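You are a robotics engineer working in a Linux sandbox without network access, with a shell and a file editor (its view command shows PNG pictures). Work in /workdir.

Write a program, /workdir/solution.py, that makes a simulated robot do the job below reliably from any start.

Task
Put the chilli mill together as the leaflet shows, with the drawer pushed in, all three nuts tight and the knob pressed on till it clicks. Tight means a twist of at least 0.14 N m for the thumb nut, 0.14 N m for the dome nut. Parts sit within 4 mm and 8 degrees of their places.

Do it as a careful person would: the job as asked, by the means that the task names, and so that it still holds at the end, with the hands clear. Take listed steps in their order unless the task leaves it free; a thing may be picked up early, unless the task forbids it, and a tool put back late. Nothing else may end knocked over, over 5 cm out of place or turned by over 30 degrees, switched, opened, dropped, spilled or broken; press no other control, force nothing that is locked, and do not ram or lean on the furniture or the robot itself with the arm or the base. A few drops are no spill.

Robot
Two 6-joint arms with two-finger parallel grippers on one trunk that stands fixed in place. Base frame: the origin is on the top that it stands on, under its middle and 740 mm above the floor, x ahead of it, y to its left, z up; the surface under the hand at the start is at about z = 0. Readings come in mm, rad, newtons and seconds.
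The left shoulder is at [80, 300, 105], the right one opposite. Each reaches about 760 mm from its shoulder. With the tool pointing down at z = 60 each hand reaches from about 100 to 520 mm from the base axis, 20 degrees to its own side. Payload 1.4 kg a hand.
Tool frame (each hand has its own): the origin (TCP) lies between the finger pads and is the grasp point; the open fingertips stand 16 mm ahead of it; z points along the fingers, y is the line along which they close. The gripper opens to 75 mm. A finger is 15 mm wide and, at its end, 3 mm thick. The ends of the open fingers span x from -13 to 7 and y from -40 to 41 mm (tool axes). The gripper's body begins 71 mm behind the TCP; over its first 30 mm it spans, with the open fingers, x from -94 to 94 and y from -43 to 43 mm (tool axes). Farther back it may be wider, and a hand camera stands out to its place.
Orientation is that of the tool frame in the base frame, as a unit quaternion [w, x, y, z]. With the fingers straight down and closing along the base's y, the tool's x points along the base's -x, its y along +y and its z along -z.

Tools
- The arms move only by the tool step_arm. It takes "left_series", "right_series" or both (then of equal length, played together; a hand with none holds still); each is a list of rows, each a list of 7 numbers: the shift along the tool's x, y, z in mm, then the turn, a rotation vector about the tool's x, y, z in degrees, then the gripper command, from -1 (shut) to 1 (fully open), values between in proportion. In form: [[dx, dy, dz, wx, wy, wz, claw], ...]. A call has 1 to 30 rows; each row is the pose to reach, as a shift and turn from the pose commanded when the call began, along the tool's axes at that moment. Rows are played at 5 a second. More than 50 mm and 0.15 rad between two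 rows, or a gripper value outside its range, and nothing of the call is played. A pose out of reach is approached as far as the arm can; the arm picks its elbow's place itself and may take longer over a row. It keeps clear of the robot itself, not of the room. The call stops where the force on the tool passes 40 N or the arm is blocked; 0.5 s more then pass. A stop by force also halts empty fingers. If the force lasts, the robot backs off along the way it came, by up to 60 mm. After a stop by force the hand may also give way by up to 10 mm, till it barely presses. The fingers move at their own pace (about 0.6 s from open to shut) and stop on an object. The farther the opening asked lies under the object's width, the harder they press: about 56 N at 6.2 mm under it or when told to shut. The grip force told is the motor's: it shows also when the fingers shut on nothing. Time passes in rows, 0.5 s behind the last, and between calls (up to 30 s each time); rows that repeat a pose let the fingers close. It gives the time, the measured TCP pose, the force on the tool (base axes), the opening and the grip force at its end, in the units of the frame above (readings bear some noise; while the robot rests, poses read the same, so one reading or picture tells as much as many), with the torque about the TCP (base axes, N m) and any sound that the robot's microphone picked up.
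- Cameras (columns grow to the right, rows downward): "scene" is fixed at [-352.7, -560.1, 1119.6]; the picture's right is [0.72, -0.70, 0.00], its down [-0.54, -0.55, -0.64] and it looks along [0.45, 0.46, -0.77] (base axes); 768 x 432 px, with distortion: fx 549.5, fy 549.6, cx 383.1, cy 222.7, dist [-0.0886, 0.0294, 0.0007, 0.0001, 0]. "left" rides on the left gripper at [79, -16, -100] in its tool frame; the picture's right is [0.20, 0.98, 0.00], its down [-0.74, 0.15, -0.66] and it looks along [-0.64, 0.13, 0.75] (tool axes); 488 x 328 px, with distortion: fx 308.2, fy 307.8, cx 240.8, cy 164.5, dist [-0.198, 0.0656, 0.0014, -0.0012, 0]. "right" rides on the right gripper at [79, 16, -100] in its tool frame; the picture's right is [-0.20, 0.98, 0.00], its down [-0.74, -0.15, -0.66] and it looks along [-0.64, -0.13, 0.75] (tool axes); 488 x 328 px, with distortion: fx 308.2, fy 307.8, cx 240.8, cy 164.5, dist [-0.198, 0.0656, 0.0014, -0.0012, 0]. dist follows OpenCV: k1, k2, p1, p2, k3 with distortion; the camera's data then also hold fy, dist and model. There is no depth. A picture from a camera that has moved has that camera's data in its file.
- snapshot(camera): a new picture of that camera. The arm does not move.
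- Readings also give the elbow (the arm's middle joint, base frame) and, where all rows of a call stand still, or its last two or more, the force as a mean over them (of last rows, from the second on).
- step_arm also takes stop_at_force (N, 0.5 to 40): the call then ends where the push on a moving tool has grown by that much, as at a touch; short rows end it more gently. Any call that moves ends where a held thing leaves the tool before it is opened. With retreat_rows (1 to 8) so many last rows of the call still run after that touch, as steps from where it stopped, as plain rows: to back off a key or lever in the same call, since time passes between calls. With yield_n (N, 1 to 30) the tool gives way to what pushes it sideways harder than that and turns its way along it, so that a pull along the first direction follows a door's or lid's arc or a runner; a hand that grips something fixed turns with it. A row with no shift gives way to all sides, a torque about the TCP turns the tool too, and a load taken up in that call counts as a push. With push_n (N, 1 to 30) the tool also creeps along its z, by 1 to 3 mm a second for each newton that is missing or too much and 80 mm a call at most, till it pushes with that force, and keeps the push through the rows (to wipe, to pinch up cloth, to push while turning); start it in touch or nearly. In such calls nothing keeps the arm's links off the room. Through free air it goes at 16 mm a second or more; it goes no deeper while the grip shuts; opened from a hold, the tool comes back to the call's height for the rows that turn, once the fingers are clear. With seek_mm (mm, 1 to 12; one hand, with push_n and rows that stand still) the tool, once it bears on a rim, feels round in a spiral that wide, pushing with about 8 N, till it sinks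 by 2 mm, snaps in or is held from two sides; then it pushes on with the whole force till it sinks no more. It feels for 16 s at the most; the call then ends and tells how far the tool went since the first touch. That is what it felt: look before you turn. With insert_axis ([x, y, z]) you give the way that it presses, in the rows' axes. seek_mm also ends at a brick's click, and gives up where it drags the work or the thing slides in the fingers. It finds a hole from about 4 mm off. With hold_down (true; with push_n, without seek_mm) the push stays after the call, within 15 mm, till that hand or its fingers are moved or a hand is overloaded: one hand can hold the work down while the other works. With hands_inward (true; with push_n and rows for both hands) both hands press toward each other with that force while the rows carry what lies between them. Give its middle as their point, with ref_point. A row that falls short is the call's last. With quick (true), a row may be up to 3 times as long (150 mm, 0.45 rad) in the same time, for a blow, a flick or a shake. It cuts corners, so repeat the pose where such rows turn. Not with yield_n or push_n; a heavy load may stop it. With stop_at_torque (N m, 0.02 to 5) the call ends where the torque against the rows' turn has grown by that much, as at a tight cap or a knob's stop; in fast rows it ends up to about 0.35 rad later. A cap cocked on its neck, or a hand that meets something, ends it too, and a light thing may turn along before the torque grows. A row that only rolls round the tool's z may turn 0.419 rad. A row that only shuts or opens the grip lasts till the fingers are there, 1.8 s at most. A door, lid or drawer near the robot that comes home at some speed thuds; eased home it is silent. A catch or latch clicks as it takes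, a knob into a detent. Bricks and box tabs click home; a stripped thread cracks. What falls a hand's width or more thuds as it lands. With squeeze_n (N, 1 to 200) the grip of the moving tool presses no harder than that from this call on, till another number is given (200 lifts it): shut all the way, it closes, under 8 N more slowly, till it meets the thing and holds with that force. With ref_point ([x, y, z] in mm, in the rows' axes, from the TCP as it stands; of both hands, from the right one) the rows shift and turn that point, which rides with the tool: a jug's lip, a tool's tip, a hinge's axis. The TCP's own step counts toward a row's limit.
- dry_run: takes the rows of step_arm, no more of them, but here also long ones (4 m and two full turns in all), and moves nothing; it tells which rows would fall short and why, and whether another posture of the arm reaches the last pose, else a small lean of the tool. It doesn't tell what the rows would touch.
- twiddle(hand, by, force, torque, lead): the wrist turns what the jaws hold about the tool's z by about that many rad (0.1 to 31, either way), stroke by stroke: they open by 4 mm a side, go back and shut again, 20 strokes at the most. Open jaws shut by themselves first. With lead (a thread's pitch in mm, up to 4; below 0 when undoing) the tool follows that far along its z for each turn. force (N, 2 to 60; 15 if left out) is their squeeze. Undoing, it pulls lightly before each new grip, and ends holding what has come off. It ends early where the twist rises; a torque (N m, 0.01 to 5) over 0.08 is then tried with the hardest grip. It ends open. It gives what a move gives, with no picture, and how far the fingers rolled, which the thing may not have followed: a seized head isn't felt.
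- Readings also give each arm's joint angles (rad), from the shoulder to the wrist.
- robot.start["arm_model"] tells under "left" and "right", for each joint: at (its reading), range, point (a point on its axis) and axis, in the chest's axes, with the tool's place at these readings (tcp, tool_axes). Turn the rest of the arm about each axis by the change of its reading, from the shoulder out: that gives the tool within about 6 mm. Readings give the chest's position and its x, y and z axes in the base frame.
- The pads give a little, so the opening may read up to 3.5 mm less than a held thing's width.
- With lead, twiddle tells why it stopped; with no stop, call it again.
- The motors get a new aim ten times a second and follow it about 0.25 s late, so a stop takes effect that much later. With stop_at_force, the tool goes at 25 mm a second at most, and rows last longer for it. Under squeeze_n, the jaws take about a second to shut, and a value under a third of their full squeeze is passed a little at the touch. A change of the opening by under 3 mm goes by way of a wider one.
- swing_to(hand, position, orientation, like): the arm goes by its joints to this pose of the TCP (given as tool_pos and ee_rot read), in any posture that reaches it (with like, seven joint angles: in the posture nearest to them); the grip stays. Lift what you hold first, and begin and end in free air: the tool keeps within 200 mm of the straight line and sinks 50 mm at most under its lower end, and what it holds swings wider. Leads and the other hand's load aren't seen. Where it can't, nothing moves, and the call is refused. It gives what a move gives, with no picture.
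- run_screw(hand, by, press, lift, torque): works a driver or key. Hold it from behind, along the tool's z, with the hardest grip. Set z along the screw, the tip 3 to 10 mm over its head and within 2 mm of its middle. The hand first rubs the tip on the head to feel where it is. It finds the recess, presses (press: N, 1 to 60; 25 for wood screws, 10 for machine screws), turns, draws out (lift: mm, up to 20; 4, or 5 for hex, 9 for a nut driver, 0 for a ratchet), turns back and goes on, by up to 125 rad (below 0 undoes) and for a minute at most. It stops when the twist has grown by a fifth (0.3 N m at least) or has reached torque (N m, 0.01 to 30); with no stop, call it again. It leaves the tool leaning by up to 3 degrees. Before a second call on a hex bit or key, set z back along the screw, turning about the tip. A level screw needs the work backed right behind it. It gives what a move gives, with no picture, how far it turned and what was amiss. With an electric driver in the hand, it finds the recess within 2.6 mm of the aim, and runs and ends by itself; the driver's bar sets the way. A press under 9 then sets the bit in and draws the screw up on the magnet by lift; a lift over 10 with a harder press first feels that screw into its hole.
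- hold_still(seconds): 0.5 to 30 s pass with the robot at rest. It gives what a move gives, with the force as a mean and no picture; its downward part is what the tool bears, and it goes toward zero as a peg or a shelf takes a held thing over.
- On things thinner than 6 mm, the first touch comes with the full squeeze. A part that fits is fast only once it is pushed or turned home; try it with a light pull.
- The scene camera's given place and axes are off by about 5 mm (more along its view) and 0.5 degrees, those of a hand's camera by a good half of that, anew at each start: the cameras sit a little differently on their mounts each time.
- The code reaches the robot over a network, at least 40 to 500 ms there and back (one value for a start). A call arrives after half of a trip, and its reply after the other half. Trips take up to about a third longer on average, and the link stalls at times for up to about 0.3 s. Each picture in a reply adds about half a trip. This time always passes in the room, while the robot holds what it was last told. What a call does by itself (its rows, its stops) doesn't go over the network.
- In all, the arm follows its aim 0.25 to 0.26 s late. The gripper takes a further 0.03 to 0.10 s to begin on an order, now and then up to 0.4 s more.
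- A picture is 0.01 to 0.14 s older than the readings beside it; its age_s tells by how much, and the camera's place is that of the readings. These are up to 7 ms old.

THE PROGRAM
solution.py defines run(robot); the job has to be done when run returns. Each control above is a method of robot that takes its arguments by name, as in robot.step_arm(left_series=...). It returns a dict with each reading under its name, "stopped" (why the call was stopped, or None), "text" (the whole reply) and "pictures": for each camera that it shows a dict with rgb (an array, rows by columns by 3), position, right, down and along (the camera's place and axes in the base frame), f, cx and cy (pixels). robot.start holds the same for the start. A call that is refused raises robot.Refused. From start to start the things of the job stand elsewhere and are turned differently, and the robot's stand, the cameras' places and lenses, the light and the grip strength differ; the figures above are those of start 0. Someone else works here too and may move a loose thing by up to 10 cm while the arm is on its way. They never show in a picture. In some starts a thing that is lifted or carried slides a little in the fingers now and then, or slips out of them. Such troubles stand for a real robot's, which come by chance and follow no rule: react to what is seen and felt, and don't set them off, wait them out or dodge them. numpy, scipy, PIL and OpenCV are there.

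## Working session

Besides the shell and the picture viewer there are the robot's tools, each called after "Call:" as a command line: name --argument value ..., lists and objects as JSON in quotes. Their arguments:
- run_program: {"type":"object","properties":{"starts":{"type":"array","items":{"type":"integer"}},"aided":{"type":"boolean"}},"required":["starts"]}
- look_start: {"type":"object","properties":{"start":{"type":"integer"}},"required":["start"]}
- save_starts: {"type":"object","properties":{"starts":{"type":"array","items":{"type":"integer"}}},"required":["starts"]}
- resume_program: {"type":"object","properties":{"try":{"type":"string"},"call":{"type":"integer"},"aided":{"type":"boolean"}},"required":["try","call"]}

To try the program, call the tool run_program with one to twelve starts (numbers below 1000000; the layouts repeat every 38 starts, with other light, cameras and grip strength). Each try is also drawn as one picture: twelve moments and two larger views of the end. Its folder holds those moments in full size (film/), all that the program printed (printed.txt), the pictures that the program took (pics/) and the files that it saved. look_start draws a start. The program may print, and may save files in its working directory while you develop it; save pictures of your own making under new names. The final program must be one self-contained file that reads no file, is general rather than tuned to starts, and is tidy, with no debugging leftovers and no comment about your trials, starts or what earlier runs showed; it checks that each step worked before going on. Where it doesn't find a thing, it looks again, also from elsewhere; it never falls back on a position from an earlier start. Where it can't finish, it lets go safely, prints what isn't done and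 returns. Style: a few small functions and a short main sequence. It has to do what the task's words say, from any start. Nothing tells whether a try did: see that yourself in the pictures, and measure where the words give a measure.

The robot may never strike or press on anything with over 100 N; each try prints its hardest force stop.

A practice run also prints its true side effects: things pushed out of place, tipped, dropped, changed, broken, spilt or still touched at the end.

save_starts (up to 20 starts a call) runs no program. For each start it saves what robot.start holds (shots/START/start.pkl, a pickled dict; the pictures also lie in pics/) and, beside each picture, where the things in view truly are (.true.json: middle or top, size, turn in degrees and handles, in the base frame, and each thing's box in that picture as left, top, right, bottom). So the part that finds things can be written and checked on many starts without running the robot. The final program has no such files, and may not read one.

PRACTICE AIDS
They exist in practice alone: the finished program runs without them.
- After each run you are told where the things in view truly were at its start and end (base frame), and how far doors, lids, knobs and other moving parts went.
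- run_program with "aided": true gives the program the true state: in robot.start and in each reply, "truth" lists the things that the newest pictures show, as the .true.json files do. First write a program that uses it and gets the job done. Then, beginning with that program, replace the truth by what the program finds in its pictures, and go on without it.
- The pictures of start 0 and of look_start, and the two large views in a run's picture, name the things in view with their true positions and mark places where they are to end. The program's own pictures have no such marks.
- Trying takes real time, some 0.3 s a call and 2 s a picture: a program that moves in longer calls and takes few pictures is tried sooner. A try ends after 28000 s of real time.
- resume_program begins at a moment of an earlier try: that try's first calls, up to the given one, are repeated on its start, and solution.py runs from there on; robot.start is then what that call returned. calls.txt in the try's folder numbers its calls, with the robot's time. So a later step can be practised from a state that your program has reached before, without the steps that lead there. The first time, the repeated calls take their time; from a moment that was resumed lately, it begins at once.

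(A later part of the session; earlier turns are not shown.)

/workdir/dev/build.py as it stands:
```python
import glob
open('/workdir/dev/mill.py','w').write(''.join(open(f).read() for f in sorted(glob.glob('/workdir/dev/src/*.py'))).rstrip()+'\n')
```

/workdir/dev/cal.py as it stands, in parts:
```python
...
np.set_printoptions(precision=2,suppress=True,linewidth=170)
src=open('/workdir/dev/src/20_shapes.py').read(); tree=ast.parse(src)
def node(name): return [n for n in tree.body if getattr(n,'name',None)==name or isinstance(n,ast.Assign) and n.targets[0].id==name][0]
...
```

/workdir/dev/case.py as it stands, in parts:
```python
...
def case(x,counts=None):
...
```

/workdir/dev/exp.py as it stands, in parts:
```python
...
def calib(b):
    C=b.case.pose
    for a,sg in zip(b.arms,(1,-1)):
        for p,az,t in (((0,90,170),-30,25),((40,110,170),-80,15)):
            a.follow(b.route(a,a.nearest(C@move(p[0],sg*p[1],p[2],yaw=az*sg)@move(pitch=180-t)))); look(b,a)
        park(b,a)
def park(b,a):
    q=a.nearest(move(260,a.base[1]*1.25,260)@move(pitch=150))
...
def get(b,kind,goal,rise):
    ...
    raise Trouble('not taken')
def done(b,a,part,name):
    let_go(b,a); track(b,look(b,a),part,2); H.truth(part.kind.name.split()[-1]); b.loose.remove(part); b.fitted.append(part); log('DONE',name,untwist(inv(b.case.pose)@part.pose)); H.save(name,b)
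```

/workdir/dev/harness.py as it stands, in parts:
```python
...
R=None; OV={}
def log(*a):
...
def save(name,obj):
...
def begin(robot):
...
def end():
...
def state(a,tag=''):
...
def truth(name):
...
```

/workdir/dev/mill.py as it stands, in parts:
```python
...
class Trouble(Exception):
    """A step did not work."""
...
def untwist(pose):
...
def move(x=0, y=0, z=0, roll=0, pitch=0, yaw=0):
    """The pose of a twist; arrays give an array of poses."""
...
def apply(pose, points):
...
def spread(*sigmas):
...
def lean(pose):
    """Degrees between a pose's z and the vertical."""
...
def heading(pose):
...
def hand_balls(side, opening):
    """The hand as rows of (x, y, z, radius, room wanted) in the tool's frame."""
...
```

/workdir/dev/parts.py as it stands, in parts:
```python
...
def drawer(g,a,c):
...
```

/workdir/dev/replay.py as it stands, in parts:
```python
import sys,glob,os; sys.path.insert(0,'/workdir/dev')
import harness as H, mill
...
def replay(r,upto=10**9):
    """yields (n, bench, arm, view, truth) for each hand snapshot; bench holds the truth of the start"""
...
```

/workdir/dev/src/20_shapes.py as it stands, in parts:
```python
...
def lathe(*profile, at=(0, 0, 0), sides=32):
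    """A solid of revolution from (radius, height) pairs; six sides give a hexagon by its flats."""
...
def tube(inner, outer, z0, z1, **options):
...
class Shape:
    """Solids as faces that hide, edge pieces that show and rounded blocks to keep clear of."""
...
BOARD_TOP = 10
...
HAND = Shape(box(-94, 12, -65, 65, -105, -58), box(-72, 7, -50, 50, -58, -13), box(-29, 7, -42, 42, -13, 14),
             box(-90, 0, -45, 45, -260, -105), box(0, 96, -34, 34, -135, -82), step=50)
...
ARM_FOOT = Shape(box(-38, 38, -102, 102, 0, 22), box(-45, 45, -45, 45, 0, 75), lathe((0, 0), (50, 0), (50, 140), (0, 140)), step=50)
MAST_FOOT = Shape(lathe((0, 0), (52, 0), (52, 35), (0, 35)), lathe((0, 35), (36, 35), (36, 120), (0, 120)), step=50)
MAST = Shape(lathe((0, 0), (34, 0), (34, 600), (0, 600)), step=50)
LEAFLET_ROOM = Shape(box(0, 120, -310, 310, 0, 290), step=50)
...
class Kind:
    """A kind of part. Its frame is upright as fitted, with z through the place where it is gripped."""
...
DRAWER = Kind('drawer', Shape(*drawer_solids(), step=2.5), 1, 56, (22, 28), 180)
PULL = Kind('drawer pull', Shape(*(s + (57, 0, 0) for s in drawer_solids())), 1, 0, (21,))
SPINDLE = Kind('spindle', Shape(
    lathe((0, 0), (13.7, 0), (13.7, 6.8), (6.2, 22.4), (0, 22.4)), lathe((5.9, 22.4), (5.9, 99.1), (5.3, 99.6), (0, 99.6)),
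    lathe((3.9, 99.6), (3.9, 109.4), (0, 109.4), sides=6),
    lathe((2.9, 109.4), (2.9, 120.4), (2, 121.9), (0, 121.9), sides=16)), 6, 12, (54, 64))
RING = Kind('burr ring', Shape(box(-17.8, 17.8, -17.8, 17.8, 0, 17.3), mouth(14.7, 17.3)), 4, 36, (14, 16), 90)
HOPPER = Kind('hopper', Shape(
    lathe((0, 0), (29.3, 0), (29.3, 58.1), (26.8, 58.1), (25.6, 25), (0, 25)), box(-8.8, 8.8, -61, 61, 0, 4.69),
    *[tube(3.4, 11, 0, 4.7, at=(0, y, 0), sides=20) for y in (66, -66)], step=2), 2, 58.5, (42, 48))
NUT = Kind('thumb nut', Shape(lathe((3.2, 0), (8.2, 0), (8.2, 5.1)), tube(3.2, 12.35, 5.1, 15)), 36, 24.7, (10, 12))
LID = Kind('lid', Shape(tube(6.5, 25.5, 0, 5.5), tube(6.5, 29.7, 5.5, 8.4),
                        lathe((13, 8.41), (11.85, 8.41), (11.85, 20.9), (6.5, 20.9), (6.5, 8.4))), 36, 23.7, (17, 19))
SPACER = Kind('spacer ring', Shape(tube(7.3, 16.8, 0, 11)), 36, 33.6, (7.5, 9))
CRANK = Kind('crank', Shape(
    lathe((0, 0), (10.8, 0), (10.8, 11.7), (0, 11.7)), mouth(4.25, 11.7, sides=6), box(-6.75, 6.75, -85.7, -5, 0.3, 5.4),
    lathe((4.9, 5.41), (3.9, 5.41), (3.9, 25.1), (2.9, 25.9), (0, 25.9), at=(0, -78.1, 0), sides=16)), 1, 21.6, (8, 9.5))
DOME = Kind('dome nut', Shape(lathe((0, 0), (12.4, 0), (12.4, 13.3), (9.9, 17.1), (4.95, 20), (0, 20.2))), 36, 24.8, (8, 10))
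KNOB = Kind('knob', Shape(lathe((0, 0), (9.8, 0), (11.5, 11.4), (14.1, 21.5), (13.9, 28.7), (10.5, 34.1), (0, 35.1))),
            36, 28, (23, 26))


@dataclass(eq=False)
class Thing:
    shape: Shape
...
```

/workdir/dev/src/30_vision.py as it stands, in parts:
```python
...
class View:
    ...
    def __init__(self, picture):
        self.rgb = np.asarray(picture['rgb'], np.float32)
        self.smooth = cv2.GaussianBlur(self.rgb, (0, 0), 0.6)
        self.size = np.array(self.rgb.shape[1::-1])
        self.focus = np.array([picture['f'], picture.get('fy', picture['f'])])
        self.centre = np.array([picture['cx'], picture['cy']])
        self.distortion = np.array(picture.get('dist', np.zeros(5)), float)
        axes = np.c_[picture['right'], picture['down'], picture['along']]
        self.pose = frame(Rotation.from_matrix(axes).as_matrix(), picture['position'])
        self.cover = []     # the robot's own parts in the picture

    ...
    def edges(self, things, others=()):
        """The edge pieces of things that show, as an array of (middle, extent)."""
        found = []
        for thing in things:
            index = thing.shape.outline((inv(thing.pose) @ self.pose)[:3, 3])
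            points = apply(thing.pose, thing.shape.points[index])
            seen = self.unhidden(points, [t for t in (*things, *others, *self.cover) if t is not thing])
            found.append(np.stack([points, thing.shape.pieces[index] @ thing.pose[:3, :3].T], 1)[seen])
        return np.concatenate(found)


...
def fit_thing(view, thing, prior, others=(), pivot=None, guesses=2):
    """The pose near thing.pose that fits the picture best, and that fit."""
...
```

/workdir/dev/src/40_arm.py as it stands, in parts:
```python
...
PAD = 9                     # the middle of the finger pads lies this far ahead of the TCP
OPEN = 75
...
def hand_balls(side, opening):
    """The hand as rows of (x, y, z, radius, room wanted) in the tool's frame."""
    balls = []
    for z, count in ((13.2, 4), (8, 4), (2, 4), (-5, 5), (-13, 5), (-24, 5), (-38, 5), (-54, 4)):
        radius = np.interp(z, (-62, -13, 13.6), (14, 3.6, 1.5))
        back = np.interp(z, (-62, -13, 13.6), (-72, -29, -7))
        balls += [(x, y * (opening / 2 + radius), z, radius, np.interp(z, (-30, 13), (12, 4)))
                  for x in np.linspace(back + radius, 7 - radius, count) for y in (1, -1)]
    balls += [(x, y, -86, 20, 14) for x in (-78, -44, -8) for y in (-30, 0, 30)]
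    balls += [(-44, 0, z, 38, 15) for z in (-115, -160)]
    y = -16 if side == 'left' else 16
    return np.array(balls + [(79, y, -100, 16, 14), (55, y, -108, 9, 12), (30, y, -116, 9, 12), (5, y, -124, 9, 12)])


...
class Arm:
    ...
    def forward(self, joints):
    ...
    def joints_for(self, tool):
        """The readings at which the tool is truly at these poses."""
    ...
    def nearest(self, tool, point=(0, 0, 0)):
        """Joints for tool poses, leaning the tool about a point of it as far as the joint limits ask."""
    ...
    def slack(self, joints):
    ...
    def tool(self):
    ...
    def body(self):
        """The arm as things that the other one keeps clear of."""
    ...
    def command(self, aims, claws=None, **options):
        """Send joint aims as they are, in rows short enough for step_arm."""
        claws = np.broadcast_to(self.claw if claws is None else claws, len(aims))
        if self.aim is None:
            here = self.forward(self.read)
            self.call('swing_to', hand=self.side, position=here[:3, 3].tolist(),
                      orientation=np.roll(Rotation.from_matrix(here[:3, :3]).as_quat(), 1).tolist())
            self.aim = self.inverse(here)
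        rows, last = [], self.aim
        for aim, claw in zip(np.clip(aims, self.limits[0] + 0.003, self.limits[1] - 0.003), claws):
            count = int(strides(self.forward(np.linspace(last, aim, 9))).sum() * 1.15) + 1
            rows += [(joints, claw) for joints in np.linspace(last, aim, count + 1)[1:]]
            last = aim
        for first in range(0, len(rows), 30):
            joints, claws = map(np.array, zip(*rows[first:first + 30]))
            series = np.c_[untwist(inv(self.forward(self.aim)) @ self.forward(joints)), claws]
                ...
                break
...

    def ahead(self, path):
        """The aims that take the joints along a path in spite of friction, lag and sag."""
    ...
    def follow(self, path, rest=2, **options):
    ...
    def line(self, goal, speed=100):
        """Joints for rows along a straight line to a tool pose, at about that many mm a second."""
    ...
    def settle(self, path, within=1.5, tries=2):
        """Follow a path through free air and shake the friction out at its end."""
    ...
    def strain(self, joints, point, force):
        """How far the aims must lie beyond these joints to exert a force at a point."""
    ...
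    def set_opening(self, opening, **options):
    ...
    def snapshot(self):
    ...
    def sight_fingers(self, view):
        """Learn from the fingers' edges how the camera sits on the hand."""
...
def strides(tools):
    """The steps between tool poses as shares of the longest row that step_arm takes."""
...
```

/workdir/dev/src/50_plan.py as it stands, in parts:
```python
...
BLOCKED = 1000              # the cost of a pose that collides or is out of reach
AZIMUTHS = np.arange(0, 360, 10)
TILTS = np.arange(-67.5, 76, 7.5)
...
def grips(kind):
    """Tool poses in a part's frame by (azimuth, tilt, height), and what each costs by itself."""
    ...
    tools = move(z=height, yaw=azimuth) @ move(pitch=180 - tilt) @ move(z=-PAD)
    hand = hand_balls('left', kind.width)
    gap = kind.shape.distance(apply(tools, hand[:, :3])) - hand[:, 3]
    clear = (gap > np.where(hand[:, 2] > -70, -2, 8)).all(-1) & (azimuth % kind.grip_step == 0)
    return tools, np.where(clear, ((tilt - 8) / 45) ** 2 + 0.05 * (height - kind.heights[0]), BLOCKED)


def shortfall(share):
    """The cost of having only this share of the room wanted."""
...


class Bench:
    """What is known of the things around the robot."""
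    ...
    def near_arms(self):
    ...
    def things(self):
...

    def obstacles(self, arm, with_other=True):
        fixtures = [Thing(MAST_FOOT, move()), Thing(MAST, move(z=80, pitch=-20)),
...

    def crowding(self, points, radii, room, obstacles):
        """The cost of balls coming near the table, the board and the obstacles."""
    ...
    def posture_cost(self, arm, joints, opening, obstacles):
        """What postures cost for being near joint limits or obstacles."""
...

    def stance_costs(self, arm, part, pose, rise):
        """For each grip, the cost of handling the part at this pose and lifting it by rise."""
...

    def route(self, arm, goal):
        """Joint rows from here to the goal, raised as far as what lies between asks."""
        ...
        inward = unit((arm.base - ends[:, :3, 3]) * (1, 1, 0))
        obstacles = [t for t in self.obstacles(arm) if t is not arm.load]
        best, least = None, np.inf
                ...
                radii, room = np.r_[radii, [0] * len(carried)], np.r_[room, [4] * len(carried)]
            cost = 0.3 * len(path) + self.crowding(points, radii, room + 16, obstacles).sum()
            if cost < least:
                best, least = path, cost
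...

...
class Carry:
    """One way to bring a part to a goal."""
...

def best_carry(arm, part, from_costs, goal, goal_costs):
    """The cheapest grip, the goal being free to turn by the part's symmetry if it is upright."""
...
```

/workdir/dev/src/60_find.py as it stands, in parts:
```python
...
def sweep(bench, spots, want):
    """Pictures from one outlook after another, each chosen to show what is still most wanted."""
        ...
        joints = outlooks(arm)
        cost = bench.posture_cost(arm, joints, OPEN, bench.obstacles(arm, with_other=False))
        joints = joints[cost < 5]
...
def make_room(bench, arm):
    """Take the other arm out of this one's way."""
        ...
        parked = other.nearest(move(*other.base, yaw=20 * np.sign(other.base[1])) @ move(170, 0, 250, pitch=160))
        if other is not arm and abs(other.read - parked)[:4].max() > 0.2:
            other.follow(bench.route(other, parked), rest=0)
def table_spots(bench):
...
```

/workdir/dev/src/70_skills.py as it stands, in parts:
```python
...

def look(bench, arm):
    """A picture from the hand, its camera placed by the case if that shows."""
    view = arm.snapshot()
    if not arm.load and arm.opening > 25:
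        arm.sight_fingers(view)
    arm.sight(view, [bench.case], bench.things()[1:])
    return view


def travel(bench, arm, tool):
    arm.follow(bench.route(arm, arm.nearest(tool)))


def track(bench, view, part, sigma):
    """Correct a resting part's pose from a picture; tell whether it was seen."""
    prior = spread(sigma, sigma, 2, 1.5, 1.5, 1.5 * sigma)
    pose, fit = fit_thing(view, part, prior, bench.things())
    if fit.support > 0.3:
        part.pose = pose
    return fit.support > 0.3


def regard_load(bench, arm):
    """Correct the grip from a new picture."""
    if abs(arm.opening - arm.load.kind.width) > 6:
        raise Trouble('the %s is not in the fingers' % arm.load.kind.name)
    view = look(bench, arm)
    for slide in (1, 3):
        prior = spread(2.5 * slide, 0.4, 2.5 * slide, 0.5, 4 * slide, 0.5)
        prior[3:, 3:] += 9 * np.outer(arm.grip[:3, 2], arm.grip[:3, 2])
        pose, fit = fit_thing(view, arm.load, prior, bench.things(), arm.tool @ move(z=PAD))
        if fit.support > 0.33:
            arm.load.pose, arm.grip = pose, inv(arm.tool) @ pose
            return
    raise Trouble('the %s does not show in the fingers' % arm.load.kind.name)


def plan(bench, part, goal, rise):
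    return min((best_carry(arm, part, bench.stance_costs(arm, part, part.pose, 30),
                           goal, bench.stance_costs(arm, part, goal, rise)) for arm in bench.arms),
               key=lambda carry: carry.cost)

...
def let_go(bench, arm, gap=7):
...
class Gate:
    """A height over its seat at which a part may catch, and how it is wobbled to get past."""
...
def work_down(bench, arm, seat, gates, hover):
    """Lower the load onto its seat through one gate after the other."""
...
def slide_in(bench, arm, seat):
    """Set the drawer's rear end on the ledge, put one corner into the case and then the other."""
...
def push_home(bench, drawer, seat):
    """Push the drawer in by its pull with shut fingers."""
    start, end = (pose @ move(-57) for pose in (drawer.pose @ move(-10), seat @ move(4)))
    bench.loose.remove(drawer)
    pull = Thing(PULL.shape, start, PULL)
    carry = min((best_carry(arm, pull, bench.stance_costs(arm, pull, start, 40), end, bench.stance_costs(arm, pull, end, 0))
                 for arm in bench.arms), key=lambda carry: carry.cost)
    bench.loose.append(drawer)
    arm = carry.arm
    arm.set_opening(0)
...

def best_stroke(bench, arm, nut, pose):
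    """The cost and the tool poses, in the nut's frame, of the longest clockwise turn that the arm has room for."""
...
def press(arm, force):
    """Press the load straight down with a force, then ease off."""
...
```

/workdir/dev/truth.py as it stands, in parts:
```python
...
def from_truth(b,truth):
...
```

```bash
cd /workdir/dev; cat > ed.py <<'E'
def sub(f,a,b,n=1):
    p='/workdir/dev/src/'+f; s=open(p).read(); assert a in s,(f,a); open(p,'w').write(s.replace(a,b))
def func(f,name,new):
    """replace a top-level function or a method"""
    import re
    p='/workdir/dev/src/'+f; s=open(p).read(); m=re.search(r'^( *)def %s\('%name,s,re.M); ind=m.group(1)
    e=re.compile(r'^( {0,%d}\S)'%len(ind),re.M).search(s,s.index('\n',m.start())+1); end=e.start() if e else len(s)
    old=s[m.start():end]; tail=old[len(old.rstrip('\n')):]
    open(p,'w').write(s[:m.start()]+(new.strip('\n')+tail if new else '')+s[end:])
E
python - <<'E'
from ed import *
sub('20_shapes.py',"tube(6.5, 25.5, 0, 5.5), tube(6.5, 29.7, 5.5, 8.4)","tube(6.5, 25, 0, 5.5), tube(6.5, 29.6, 5.5, 8.1)")
sub('20_shapes.py',"(13, 8.41), (11.85, 8.41), (11.85, 20.9), (6.5, 20.9), (6.5, 8.4)","(13, 8.11), (11.85, 8.11), (11.85, 20.9), (6.5, 20.9), (6.5, 8.1)")
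sub('20_shapes.py',"@dataclass(eq=False)\nclass Thing","""CRANK_PIN = Kind('crank pin', Shape(lathe((0, 5), (3.9, 5), (3.9, 26), (0, 26))), 36, 7.8, (17, 19))


@dataclass(eq=False)
class Thing""")
sub('20_shapes.py',"(23, 26))\n\n\nCRANK_PIN","(23, 26))\nCRANK_PIN")
sub('40_arm.py',"count = int(strides(self.forward(np.linspace(last, aim, 9))).sum() * 1.15) + 1","count = int(strides(self.forward(np.linspace(last, aim, 9))).sum() * (0.39 if 'quick' in options else 1.15)) + 1")
func('50_plan.py','obstacles','''
    def fixtures(self):
        return [Thing(MAST_FOOT, move()), Thing(MAST, move(z=80, pitch=-20)),
                *(Thing(ARM_FOOT, move(*arm.base)) for arm in self.arms)]

    def others(self, arm):
        return [thing for other in self.arms if other is not arm for thing in other.body()]

    def obstacles(self):
        return [*self.things(), *self.clutter, *self.fixtures(), Thing(LEAFLET_ROOM, self.board.pose @ move(178, pitch=18))]
''')
func('50_plan.py','stance_costs','''
    def stance_costs(self, arm, kind, pose, rise, obstacles):
        """For each grip, the cost of handling a part at this pose, in sight, and of lifting it by rise."""
        tools, cost = grips(kind)
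        cost = np.where(cost < BLOCKED, 0., BLOCKED)
        wide, shut = min(kind.width + 20, OPEN), kind.width
        for lift, back, opening in ((0, 0, wide), (rise, 0, shut), (0, 35, wide), (rise / 2, 0, shut)):
            free = cost < BLOCKED
            joints = arm.joints_for(move(z=lift) @ pose @ tools[free] @ move(z=-back))
            cost[free] += self.posture_cost(arm, joints, opening, obstacles) / 2
        free = cost < BLOCKED / 4
        middle, eyes = apply(pose, kind.shape.middle), (pose @ tools[free] @ arm.mount)[:, None, :3, 3]
        sight = middle + np.linspace(0.2, 0.8, 7)[:, None] * (eyes - middle)
        cost[free] += np.minimum(self.crowding(sight, 4, 10, obstacles), 4)
        return np.where(free, cost, BLOCKED)
''')
sub('50_plan.py',"obstacles = [t for t in self.obstacles(arm) if t is not arm.load]","obstacles = without(self.obstacles() + self.others(arm), arm.load)")
sub('50_plan.py',"""            cost = 0.3 * len(path) + self.crowding(points, radii, room + 16, obstacles).sum()
""","""            costs = self.crowding(points, radii, room + 16, obstacles)
            costs[:min(np.argmin(costs >= BLOCKED), 4)] /= 20      # the way out of a tight place
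            cost = 0.3 * len(path) + costs.sum()
""")
sub('50_plan.py',"def shortfall(share):","""def without(things, *unwanted):
    return [thing for thing in things if thing not in unwanted]


def shortfall(share):""")
func('50_plan.py','best_carry','''
def best_carry(bench, kind, start, goal, rise, obstacles):
    """The cheapest way from pose to pose, an upright goal being free to turn by the part's symmetry."""
    tools, own = grips(kind)
    turns = range(0, len(AZIMUTHS), len(AZIMUTHS) // kind.symmetry) if lean(goal) < 10 else [0]
    carries = []
    for arm in bench.near_arms():
        here, there = (bench.stance_costs(arm, kind, *stance, obstacles) for stance in ((start, 30), (goal, rise)))
        total = np.array([here + own + np.roll(there, -turn, 0) for turn in turns])
        turn, *grip = np.unravel_index(total.argmin(), total.shape)
        carries.append(Carry(total.min(), arm, tools[tuple(grip)], goal @ move(yaw=AZIMUTHS[turns[turn]])))
    return min(carries, key=lambda carry: carry.cost)
''')
sub('50_plan.py',"< 700]","< 760]")
sub('60_find.py',"bench.obstacles(arm, with_other=False)","bench.obstacles()")
sub('60_find.py',"if other is not arm and abs","if other is not arm and not other.load and abs")
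sub('50_plan.py',"clear = (gap > np.where(hand[:, 2] > -70, -2, 8)).all(-1)","wanted = np.where(hand[:, 2] > -70, np.where(kind is DRAWER, -0.9, -2), 8)\n    clear = (gap > wanted).all(-1)")
func('70_skills.py','look','''
def look(bench, arm):
    """A picture from the hand, its camera placed by the mill and, away from that, by the board."""
    view = arm.snapshot()
    if not arm.load and arm.opening > 25:
        arm.sight_fingers(view)
    view.near = bench.fixtures() + bench.others(arm)
    fixed = [bench.case, *(part for part in bench.fitted if part.kind not in (CRANK, KNOB))]
    if norm((arm.tool - bench.case.pose)[:2, 3]) > 130:
        fixed.append(bench.board)
    arm.sight(view, fixed, without(bench.things(), *fixed))
    return view
''')
sub('30_vision.py',"self.cover = []     # the robot's own parts in the picture","self.cover, self.near = [], []      # the camera's own hand, and the rest of the robot")
sub('30_vision.py',"(*things, *others, *self.cover)","(*things, *others, *self.cover, *self.near)")
func('70_skills.py','travel','''
def travel(bench, arm, tool):
    make_room(bench, arm)
    arm.follow(bench.route(arm, arm.nearest(tool)))
''')
func('70_skills.py','track','''
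def track(bench, view, part, sigma):
    """Correct a resting part's pose from a picture; tell whether it was seen."""
    guess, tilt = part.pose, 3
    level = min((0, BOARD_TOP), key=lambda z: abs(z - guess[2, 3]))
    if lean(guess) < 3 and abs(level - guess[2, 3]) < 5:
        guess, tilt = move(*guess[:2, 3], level, yaw=heading(guess)), 0.7
    pose, fit = fit_thing(view, Thing(part.shape, guess, part.kind), spread(sigma, sigma, 2, tilt, tilt, 1.5 * sigma),
                          without(bench.things(), part))
    if fit.support > 0.33:
        part.pose = pose
    return fit.support > 0.33
''')
func('70_skills.py','regard_load','''
def regard_load(bench, arm):
    """Check that the load is still held, and correct the grip from a new picture."""
    load = arm.load
    if abs(arm.opening + 1 - load.kind.width) > 5:
        raise Trouble('the %s is not in the fingers' % load.kind.name)
    view = look(bench, arm)
    found = []
    for slide, handicap in ((1.5, 0), (10, 0.1)):
        prior = spread(slide, 0.4, slide, 0.5, 1.5 * slide, 0.5)
        prior[3:, 3:] += 9 * np.outer(arm.grip[:3, 2], arm.grip[:3, 2])
        pose, fit = fit_thing(view, load, prior, bench.things(), arm.tool @ move(z=PAD), int(1 + slide / 2))
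        found.append((fit.support - handicap, fit.length, pose))
        if fit.support > 0.45:
            break
    support, length, pose = max(found, key=lambda option: option[0])
    if support > 0.25 and length > 60:
        load.pose, arm.grip = pose, inv(arm.tool) @ pose
''')
func('70_skills.py','plan','''
def plan(bench, part, goal, rise):
    return best_carry(bench, part.kind, part.pose, goal, rise, without(bench.obstacles(), part))
''')
sub('70_skills.py','''    bench.loose.remove(drawer)
    pull = Thing(PULL.shape, start, PULL)
    carry = min((best_carry(arm, pull, bench.stance_costs(arm, pull, start, 40), end, bench.stance_costs(arm, pull, end, 0))
                 for arm in bench.arms), key=lambda carry: carry.cost)
    bench.loose.append(drawer)
''','''    carry = best_carry(bench, PULL, start, end, 0, without(bench.obstacles(), drawer))
''')
func('70_skills.py','best_stroke','''
def best_stroke(bench, arm, kind, pose, obstacles):
    """The cost and the tool poses, in the nut's frame, of the longest clockwise turn that the arm has room for."""
    tools, own = grips(kind)
    costs = bench.stance_costs(arm, kind, pose, 0, obstacles) + own / 2
    worst, options = costs, []
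    for steps in range(1, 19):
        worst = np.maximum(worst, np.roll(costs, steps, 0))
        index = np.unravel_index(worst.argmin(), worst.shape)
        options.append((worst.min() + 80 / steps, arm, move(yaw=-np.linspace(0, 10 * steps, steps // 2 + 2)) @ tools[index]))
    return min(options, key=lambda option: option[0])
''')
func('70_skills.py','stroke','''
def stroke(arm, turn, width, squeeze, extra=0):
    """Open, swing back, grip and turn along these joint rows."""
    back = turn[np.argmin(norm(turn - arm.read, axis=1))::-1]
    aims = arm.ahead(np.concatenate([[arm.read], back, [turn[0]] * 3, turn[1:]]))
    claws = np.where(np.arange(len(aims)) < len(back) + 3, 2 * (width + 9) / OPEN - 1, -1)
    aims[len(back) + 4:] += extra
    return arm.command(aims, claws, squeeze_n=squeeze, quick=True)
''')
E
python build.py
python - <<'E'
s=open('/workdir/dev/exp.py').read()
s=s.replace("park(b,a)\n            if refresh","park(b,a)\n            if refresh")
s=s.replace("def done(b,a,part,name):\n    let_go(b,a); track(b,look(b,a),part,2); H.truth(part.kind.name.split()[-1]); b.loose.remove(part); b.fitted.append(part); log('DONE',name,untwist(inv(b.case.pose)@part.pose)); H.save(name,b)",
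"def done(b,a,part,name,goal):\n    let_go(b,a); track(b,look(b,a),part,2); H.truth(part.kind.name.split()[-1]); b.loose.remove(part); b.fitted.append(part); log('DONE',name,untwist(inv(b.case.pose)@part.pose))\n    if name in 'srhlp': part.pose=goal\n    H.save(name,b)")
open('/workdir/dev/exp.py','w').write(s)
E
cat > /workdir/solution.py <<'E'
import os; os.environ['OPENBLAS_NUM_THREADS']='1'
import sys; sys.path.insert(0,'/workdir/dev')
from exp import *
JOBS={8:'srhlpcOk',11:'srhlpcok',2:'srhlpcOk',18:'srhlpcok',5:'hn',24:'dhn',17:'dhn',0:'x'}
ST={'s':(SPINDLE,(0,0,66),[Gate(6.3,2.5,6)],12),'r':(RING,(0,0,72.3),[Gate(116),Gate(7.2,2.5,6,depth=7)],5),
'h':(HOPPER,(0,0,79.8),[Gate(109),Gate(18.5,4.5,depth=19)],5),'n':(NUT,(0,66,84.3),[Gate(13.7,3.5)],5),
'l':(LID,(0,0,132.4),[Gate(55.5,2,depth=18),Gate(33,3,depth=20),Gate(5.5,3,2,depth=5)],5),'p':(SPACER,(0,0,153.3),[Gate(34.6,2,depth=18),Gate(12.3,3,depth=13)],5),
'c':(CRANK,(0,0,164.3),[Gate(23.6,3,depth=10),Gate(11.1,2.5,2,12,11)],5),'o':(DOME,(0,0,176),[Gate(11.9,3.5)],5),'k':(KNOB,(0,-78.1,169.7),[Gate(20.5,3.5,depth=12)],5)}
ST['O']=ST['o']
def run(robot):
    b=Bench(H.begin(robot)); from_truth(b,robot.start['truth'])
    try:
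        if JOBS[H.START]=='x': return drymap(b)
        spots=table_spots(b)
        for k,(a,v,w) in enumerate(sweep(b,spots,np.ones(len(spots)))):
            if k==5: break
        for j in JOBS[H.START]:
            try: job(b,j)
            except Trouble as e:
                log('TROUBLE',j,e); break
    finally: H.end()
def drymap(b):
    import pickle; rng=np.random.default_rng(0); a=b.arms[1]; out=[]; H.log=lambda *x:None
    while len(out)<500:
        if len(out)<350: an=rng.uniform(-.5,1.6); r=rng.uniform(80,200); p=a.base+(r*np.cos(an),r*np.sin(an),0)
        else: p=np.array([rng.uniform(40,190),rng.uniform(-170,60),0])
        T=move(p[0],p[1],rng.uniform(12,60),yaw=rng.uniform(0,360))@move(pitch=180-rng.uniform(-40,50)); q=a.joints_for(T)
        if a.slack(q).min()<.06: continue
        via=a.nearest(move(250,-250,200)@move(pitch=170)); path=np.r_[np.linspace(a.read,via,3)[1:],np.linspace(via,q,7)[1:]]
        r=b.robot.dry_run(right_series=np.c_[untwist(inv(a.forward(a.read))@a.forward(path)),np.ones(len(path))*.2].tolist()); out.append((q,r['text']))
    pickle.dump(out,open('dry.pkl','wb'))
def tru(*names):
    return ' '.join('%s%s y%d t%d'%(t['name'].split()[-1],np.array(t['centre']),t['yaw'],t['tilt']) for t in H.R.last['truth'] if any(n in t['name'] for n in names) and t['centre'][2]>50)
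def job(b,j):
    C=b.case.pose
    if j=='d':
        seat=C@move(-30,0,21.5); part,c,a=get(b,DRAWER,seat@move(-64),20)
        travel(b,a,seat@move(-108,0,20)@inv(a.grip)); regard_load(b,a); slide_in(b,a,seat); H.truth('drawer'); let_go(b,a); track(b,look(b,a),part,3); H.truth('drawer')
        a=push_home(b,part,seat); H.truth('drawer'); H.truth('case'); b.loose.remove(part); b.fitted.append(part); log('DONE drawer',untwist(inv(C)@part.pose)); H.save('d',b); return
    kind,seat,gates,hover=ST[j]; seat=C@move(*seat)
    if j in 'kOo': cr=[p for p in b.fitted if p.kind is CRANK][0]; pin=C@move(z=164.3,yaw=heading(cr.pose))@move(0,-78.1)
    if j=='k': seat=pin@move(z=5.4)
    part,c,a=get(b,kind,seat,gates[0].height+hover+8)
    travel(b,a,c.goal@move(z=gates[0].height+hover+12)@inv(a.grip)); regard_load(b,a)
    work_down(b,a,c.goal,gates,hover); state(a,'down'); H.truth(kind.name.split()[-1]); H.truth('spindle')
    if j=='k':
        H.save('k0',b)
        for F in (5,10,15,20,25,30):
            r=press(a,F); log('press',F,r['left_contact_force'],r['right_contact_force']); regard_load(b,a); log(tru('knob','crank','spindle'))
            if 'click' in r['text']: break
    done(b,a,part,j,c.goal)
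    if j in 'noO': screw(b,part,c.goal,j,pin if j!='n' else None)
def screw(b,part,seat,j,pin):
    kind=part.kind; h=None; obs=without(b.obstacles(),part)
    if j=='O':
        cr=[p for p in b.fitted if p.kind is CRANK][0]; h=b.arms[1]; tools,own=grips(CRANK_PIN)
        cost=own+b.stance_costs(h,CRANK_PIN,pin,20,without(b.obstacles(),cr)+[Thing(HAND,seat@move(0,0,20,yaw=y)@move(pitch=150)) for y in (-20,-90)]); t=tools[np.unravel_index(cost.argmin(),cost.shape)]; log('hold',cost.min(),untwist(t))
        make_room(b,h); h.set_opening(30); travel(b,h,move(z=15)@pin@t@move(z=-30)); look(b,h); h.settle(h.line(pin@t)); look(b,h); h.set_opening(0,squeeze_n=200); state(h,'holding'); obs+=h.body()
    cost,a,tools=min((best_stroke(b,a,kind,seat,obs) for a in b.near_arms() if a is not h),key=lambda o:o[0]); log('stroke',a.side,cost,len(tools),'span',heading(tools[0]@inv(tools[-1])),'tilt',180-lean(tools[0]))
    z=(inv(seat)@part.pose)[2,3]; a.set_opening(kind.width+14)
    if not h: make_room(b,a)
    a.follow(b.route(a,a.nearest(move(z=15)@seat@move(z=z)@tools[0]@move(z=-25)))); look(b,a); a.settle(a.line(seat@move(z=z)@tools[0])); H.save(j+'1',b)
    def see():
        part.pose=seat@move(z=z); b.fitted.remove(part); b.loose.append(part)
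        p,f=mill.fit_thing(look(b,a),part,spread(1,1,1.5,.5,.5,1),b.things()); b.loose.remove(part); b.fitted.append(part); return (inv(seat)@p)[2,3] if f.support>.35 else z
    zs=[]
    for k in range(30 if j!='o' else 12):
        turn=a.nearest(seat@move(z=z-.3)@tools); F=(0,0,0,5,5,10,10,15,15,20,20,25)[k] if j=='o' else 0
        r=stroke(a,turn,kind.width,14 if j!='o' else 30,np.array([a.strain(q,seat[:3,3],(0,0,-F)) for q in turn[1:]])); T=np.array(r[a.side+'_wrist_torque']); Fo=np.array(r[a.side+'_contact_force'])
        if k%2==1 or z<2.5 or j=='o' or r['stopped']: z=see(); zs.append(z)
        log('STROKE',k,'F',F,'T',T,'F',Fo,'miss',((turn[-1]-a.read)*1000).round(0),'w',a.opening,'z %.1f'%z,tru('nut','spindle','crank') if 'truth' in H.R.last else '')
        if z<.9 and k>4: break
    if j=='o': a.set_opening(40); a.follow(a.line(move(z=30)@a.tool@move(z=-30))); return
    # torque curve
    H.save(j+'2',b); k=0
    for rep in range(7):
        a.set_opening(kind.width+10); turn=a.nearest(seat@move(z=max(z-.3,0))@tools); a.follow(turn[np.argmin(norm(turn-a.read,axis=1))::-1]); look(b,a); a.settle(a.line(seat@move(z=max(z-.3,0))@tools[0]),tries=1); a.set_opening(0,squeeze_n=200)
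        span=abs(heading(tools[0]@inv(tools[-1]))); ang=np.arange(2,min(span,100) ,3.); path=a.nearest(seat@move(z=max(z-.3,0),yaw=-ang)@tools[0])
        r=a.follow(path,stop_at_torque=.15); look(b,a); log('SLOW',rep,'stopped',r['stopped'],'T',np.array(r[a.side+'_wrist_torque']),'yaw',heading(a.tool@inv(seat@tools[0])),tru('nut','spindle','case'))
        if r['stopped']: break
    T0=a.tool
    for k in range(1,13):
        r=a.follow(a.nearest(seat@move(yaw=-2.5*k)@inv(seat)@T0),rest=2); T=np.array(r[a.side+'_wrist_torque']); Fo=np.array(r[a.side+'_contact_force']); look(b,a)
        log('CURVE',2.5*k,'turned %.1f'%-heading(a.tool@inv(T0)),'Tz %.2f'%(T+np.cross((a.tool-seat)[:3,3],Fo)/1000)[2],'F',Fo,'w',a.opening,tru('nut','spindle','case'))
        if j=='O' and k==8: break
    for x in (a,h):
        if x: x.set_opening(x.opening+14); x.follow(x.line(move(z=25)@x.tool@move(z=-30)))
    if h: make_room(b,h); track(b,look(b,h),cr,4)
E
cat > /tmp/t.py <<'E'
import sys; sys.path.insert(0,'/workdir/dev')
from replay import *
import time
for n,b,a,v,tr in replay('014_17',3): pass
t,own=grips(DRAWER); print([(AZIMUTHS[i],TILTS[j]) for i,j,k in zip(*np.where(own<1000)) if k==0])
C=b.case.pose
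b.fitted=[Thing(k.shape,C@move(z=z),k) for k,z in ((SPINDLE,66),(HOPPER,79.8))]
for a in b.arms:
  for y in (66,-66):
    t0=time.time(); cost,a,tools=best_stroke(b,a,NUT,C@move(0,y,84.3),b.obstacles()); print(a.side,y,cost,heading(tools[0]@inv(tools[-1])),180-lean(tools[0]),time.time()-t0)
  cost,a,tools=best_stroke(b,a,DOME,C@move(0,0,176),b.obstacles()[:1]); print(a.side,'dome',cost,heading(tools[0]@inv(tools[-1])),180-lean(tools[0]))
E
OPENBLAS_NUM_THREADS=1 python /tmp/t.py
```

```text
[(np.int64(0), np.float64(-67.5)), (np.int64(0), np.float64(-60.0)), (np.int64(0), np.float64(-52.5)), (np.int64(0), np.float64(-45.0)), (np.int64(0), np.float64(-37.5)), (np.int64(0), np.float64(-30.0)), (np.int64(0), np.float64(-22.5)), (np.int64(0), np.float64(-15.0)), (np.int64(0), np.float64(-7.5)), (np.int64(0), np.float64(0.0)), (np.int64(0), np.float64(7.5)), (np.int64(0), np.float64(15.0)), (np.int64(0), np.float64(22.5)), (np.int64(0), np.float64(30.0)), (np.int64(0), np.float64(37.5)), (np.int64(180), np.float64(7.5)), (np.int64(180), np.float64(15.0)), (np.int64(180), np.float64(22.5)), (np.int64(180), np.float64(30.0)), (np.int64(180), np.float64(37.5)), (np.int64(180), np.float64(45.0)), (np.int64(180), np.float64(52.5)), (np.int64(180), np.float64(60.0)), (np.int64(180), np.float64(67.5)), (np.int64(180), np.float64(75.0))]Traceback (most recent call last):
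  File "/tmp/t.py", line 6, in <module>
    C=b.case.pose
      ^
NameError: name 'b' is not defined
```

```bash
cd /workdir/dev; python - <<'E'
from ed import *
sub('50_plan.py',"wanted = np.where(hand[:, 2] > -70, np.where(kind is DRAWER, -0.9, -2), 8)\n    clear = (gap > wanted).all(-1)","clear = (gap > np.where(hand[:, 2] > -70, 2.5, 8)).all(-1)")
sub('50_plan.py',"hand_balls('left', kind.width)","hand_balls('left', kind.width + 6.5)")
E
python build.py; sed -i "s/replay('014_17',3)/replay('014_17',6)/; s/^t,own=.*/for k in (DRAWER,SPINDLE,RING,HOPPER,NUT,LID,SPACER,CRANK,DOME,KNOB,CRANK_PIN,PULL): own=grips(k)[1]<1000; print(k.name,own.sum(),[TILTS[own[i].any(-1)][[0,-1]].tolist() if own[i].any() else None for i in (0,9,18)])/" /tmp/t.py; OPENBLAS_NUM_THREADS=1 python /tmp/t.py
```

```text
drawer 52 [[-67.5, 45.0], None, [0.0, 75.0]]
spindle 1368 [[-67.5, 75.0], [-67.5, 75.0], [-67.5, 75.0]]
burr ring 160 [[-67.5, 75.0], [-67.5, 75.0], [-67.5, 75.0]]
hopper 1440 [[-67.5, 75.0], [-67.5, 75.0], [-67.5, 75.0]]
thumb nut 1440 [[-67.5, 75.0], [-67.5, 75.0], [-67.5, 75.0]]
lid 0 [None, None, None]
spacer ring 1440 [[-67.5, 75.0], [-67.5, 75.0], [-67.5, 75.0]]
crank 408 [None, [-67.5, 60.0], None]
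dome nut 1440 [[-67.5, 75.0], [-67.5, 75.0], [-67.5, 75.0]]
knob 1440 [[-67.5, 75.0], [-67.5, 75.0], [-67.5, 75.0]]
crank pin 1440 [[-67.5, 75.0], [-67.5, 75.0], [-67.5, 75.0]]
drawer pull 0 [None, None, None]
left 66 7.681414738844954 119.99999999999999 52.499999999999986 0.2217545509338379
left -66 45.15287065770836 19.999999999999996 30.0 0.13705158233642578
left dome 7.572089930332376 119.99999999999999 67.5
right 66 13.283695743545731 100.0 7.500000000000028 0.2726757526397705
right -66 8.649761065991902 109.99999999999999 30.0 0.3018338680267334
right dome 8.27399533400716 100.0 37.5
```

```bash
cd /workdir/dev; python - <<'E'
from ed import *
sub('40_arm.py',"(-72, -29, -7))","(-74, -33, -7))")
sub('20_shapes.py',"lathe((13, 8.11), (11.85, 8.11), (11.85, 20.9), (6.5, 20.9), (6.5, 8.1)))","tube(6.5, 11.85, 8.1, 20.9))")
sub('20_shapes.py',"tube(6.5, 29.6, 5.5, 8.1),\n                        tube","tube(6.5, 29.6, 5.5, 8.1), tube")
sub('20_shapes.py',"(57, 0, 0)","(66, 0, 0)")
sub('70_skills.py',"pose @ move(-57) for pose in (drawer.pose @ move(-10), seat @ move(4))","pose @ move(-66) for pose in (drawer.pose @ move(-3), seat @ move(8))")
sub('70_skills.py',"obstacles) + own / 2","obstacles) + 1.5 * own")
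E
python build.py; OPENBLAS_NUM_THREADS=1 python /tmp/t.py | grep -E "drawer|lid|left|right|crank"
```

```text
drawer 50 [[-67.5, 45.0], None, [7.5, 75.0]]
lid 540 [[-30.0, 75.0], [-30.0, 75.0], [-30.0, 75.0]]
crank 406 [None, [-67.5, 60.0], None]
crank pin 1440 [[-67.5, 75.0], [-67.5, 75.0], [-67.5, 75.0]]
drawer pull 250 [[45.0, 75.0], [-67.5, 75.0], [-67.5, 7.5]]
left 66 8.301002862022852 119.99999999999999 30.0 0.19993352890014648
left -66 45.49188300338738 19.999999999999996 30.0 0.12082171440124512
left dome 8.739579124579125 109.99999999999999 52.499999999999986
right 66 13.283819200335856 100.0 7.500000000000028 0.23829150199890137
right -66 8.906964123966652 109.99999999999999 30.0 0.2744567394256592
right dome 8.703748420426914 100.0 37.5
```

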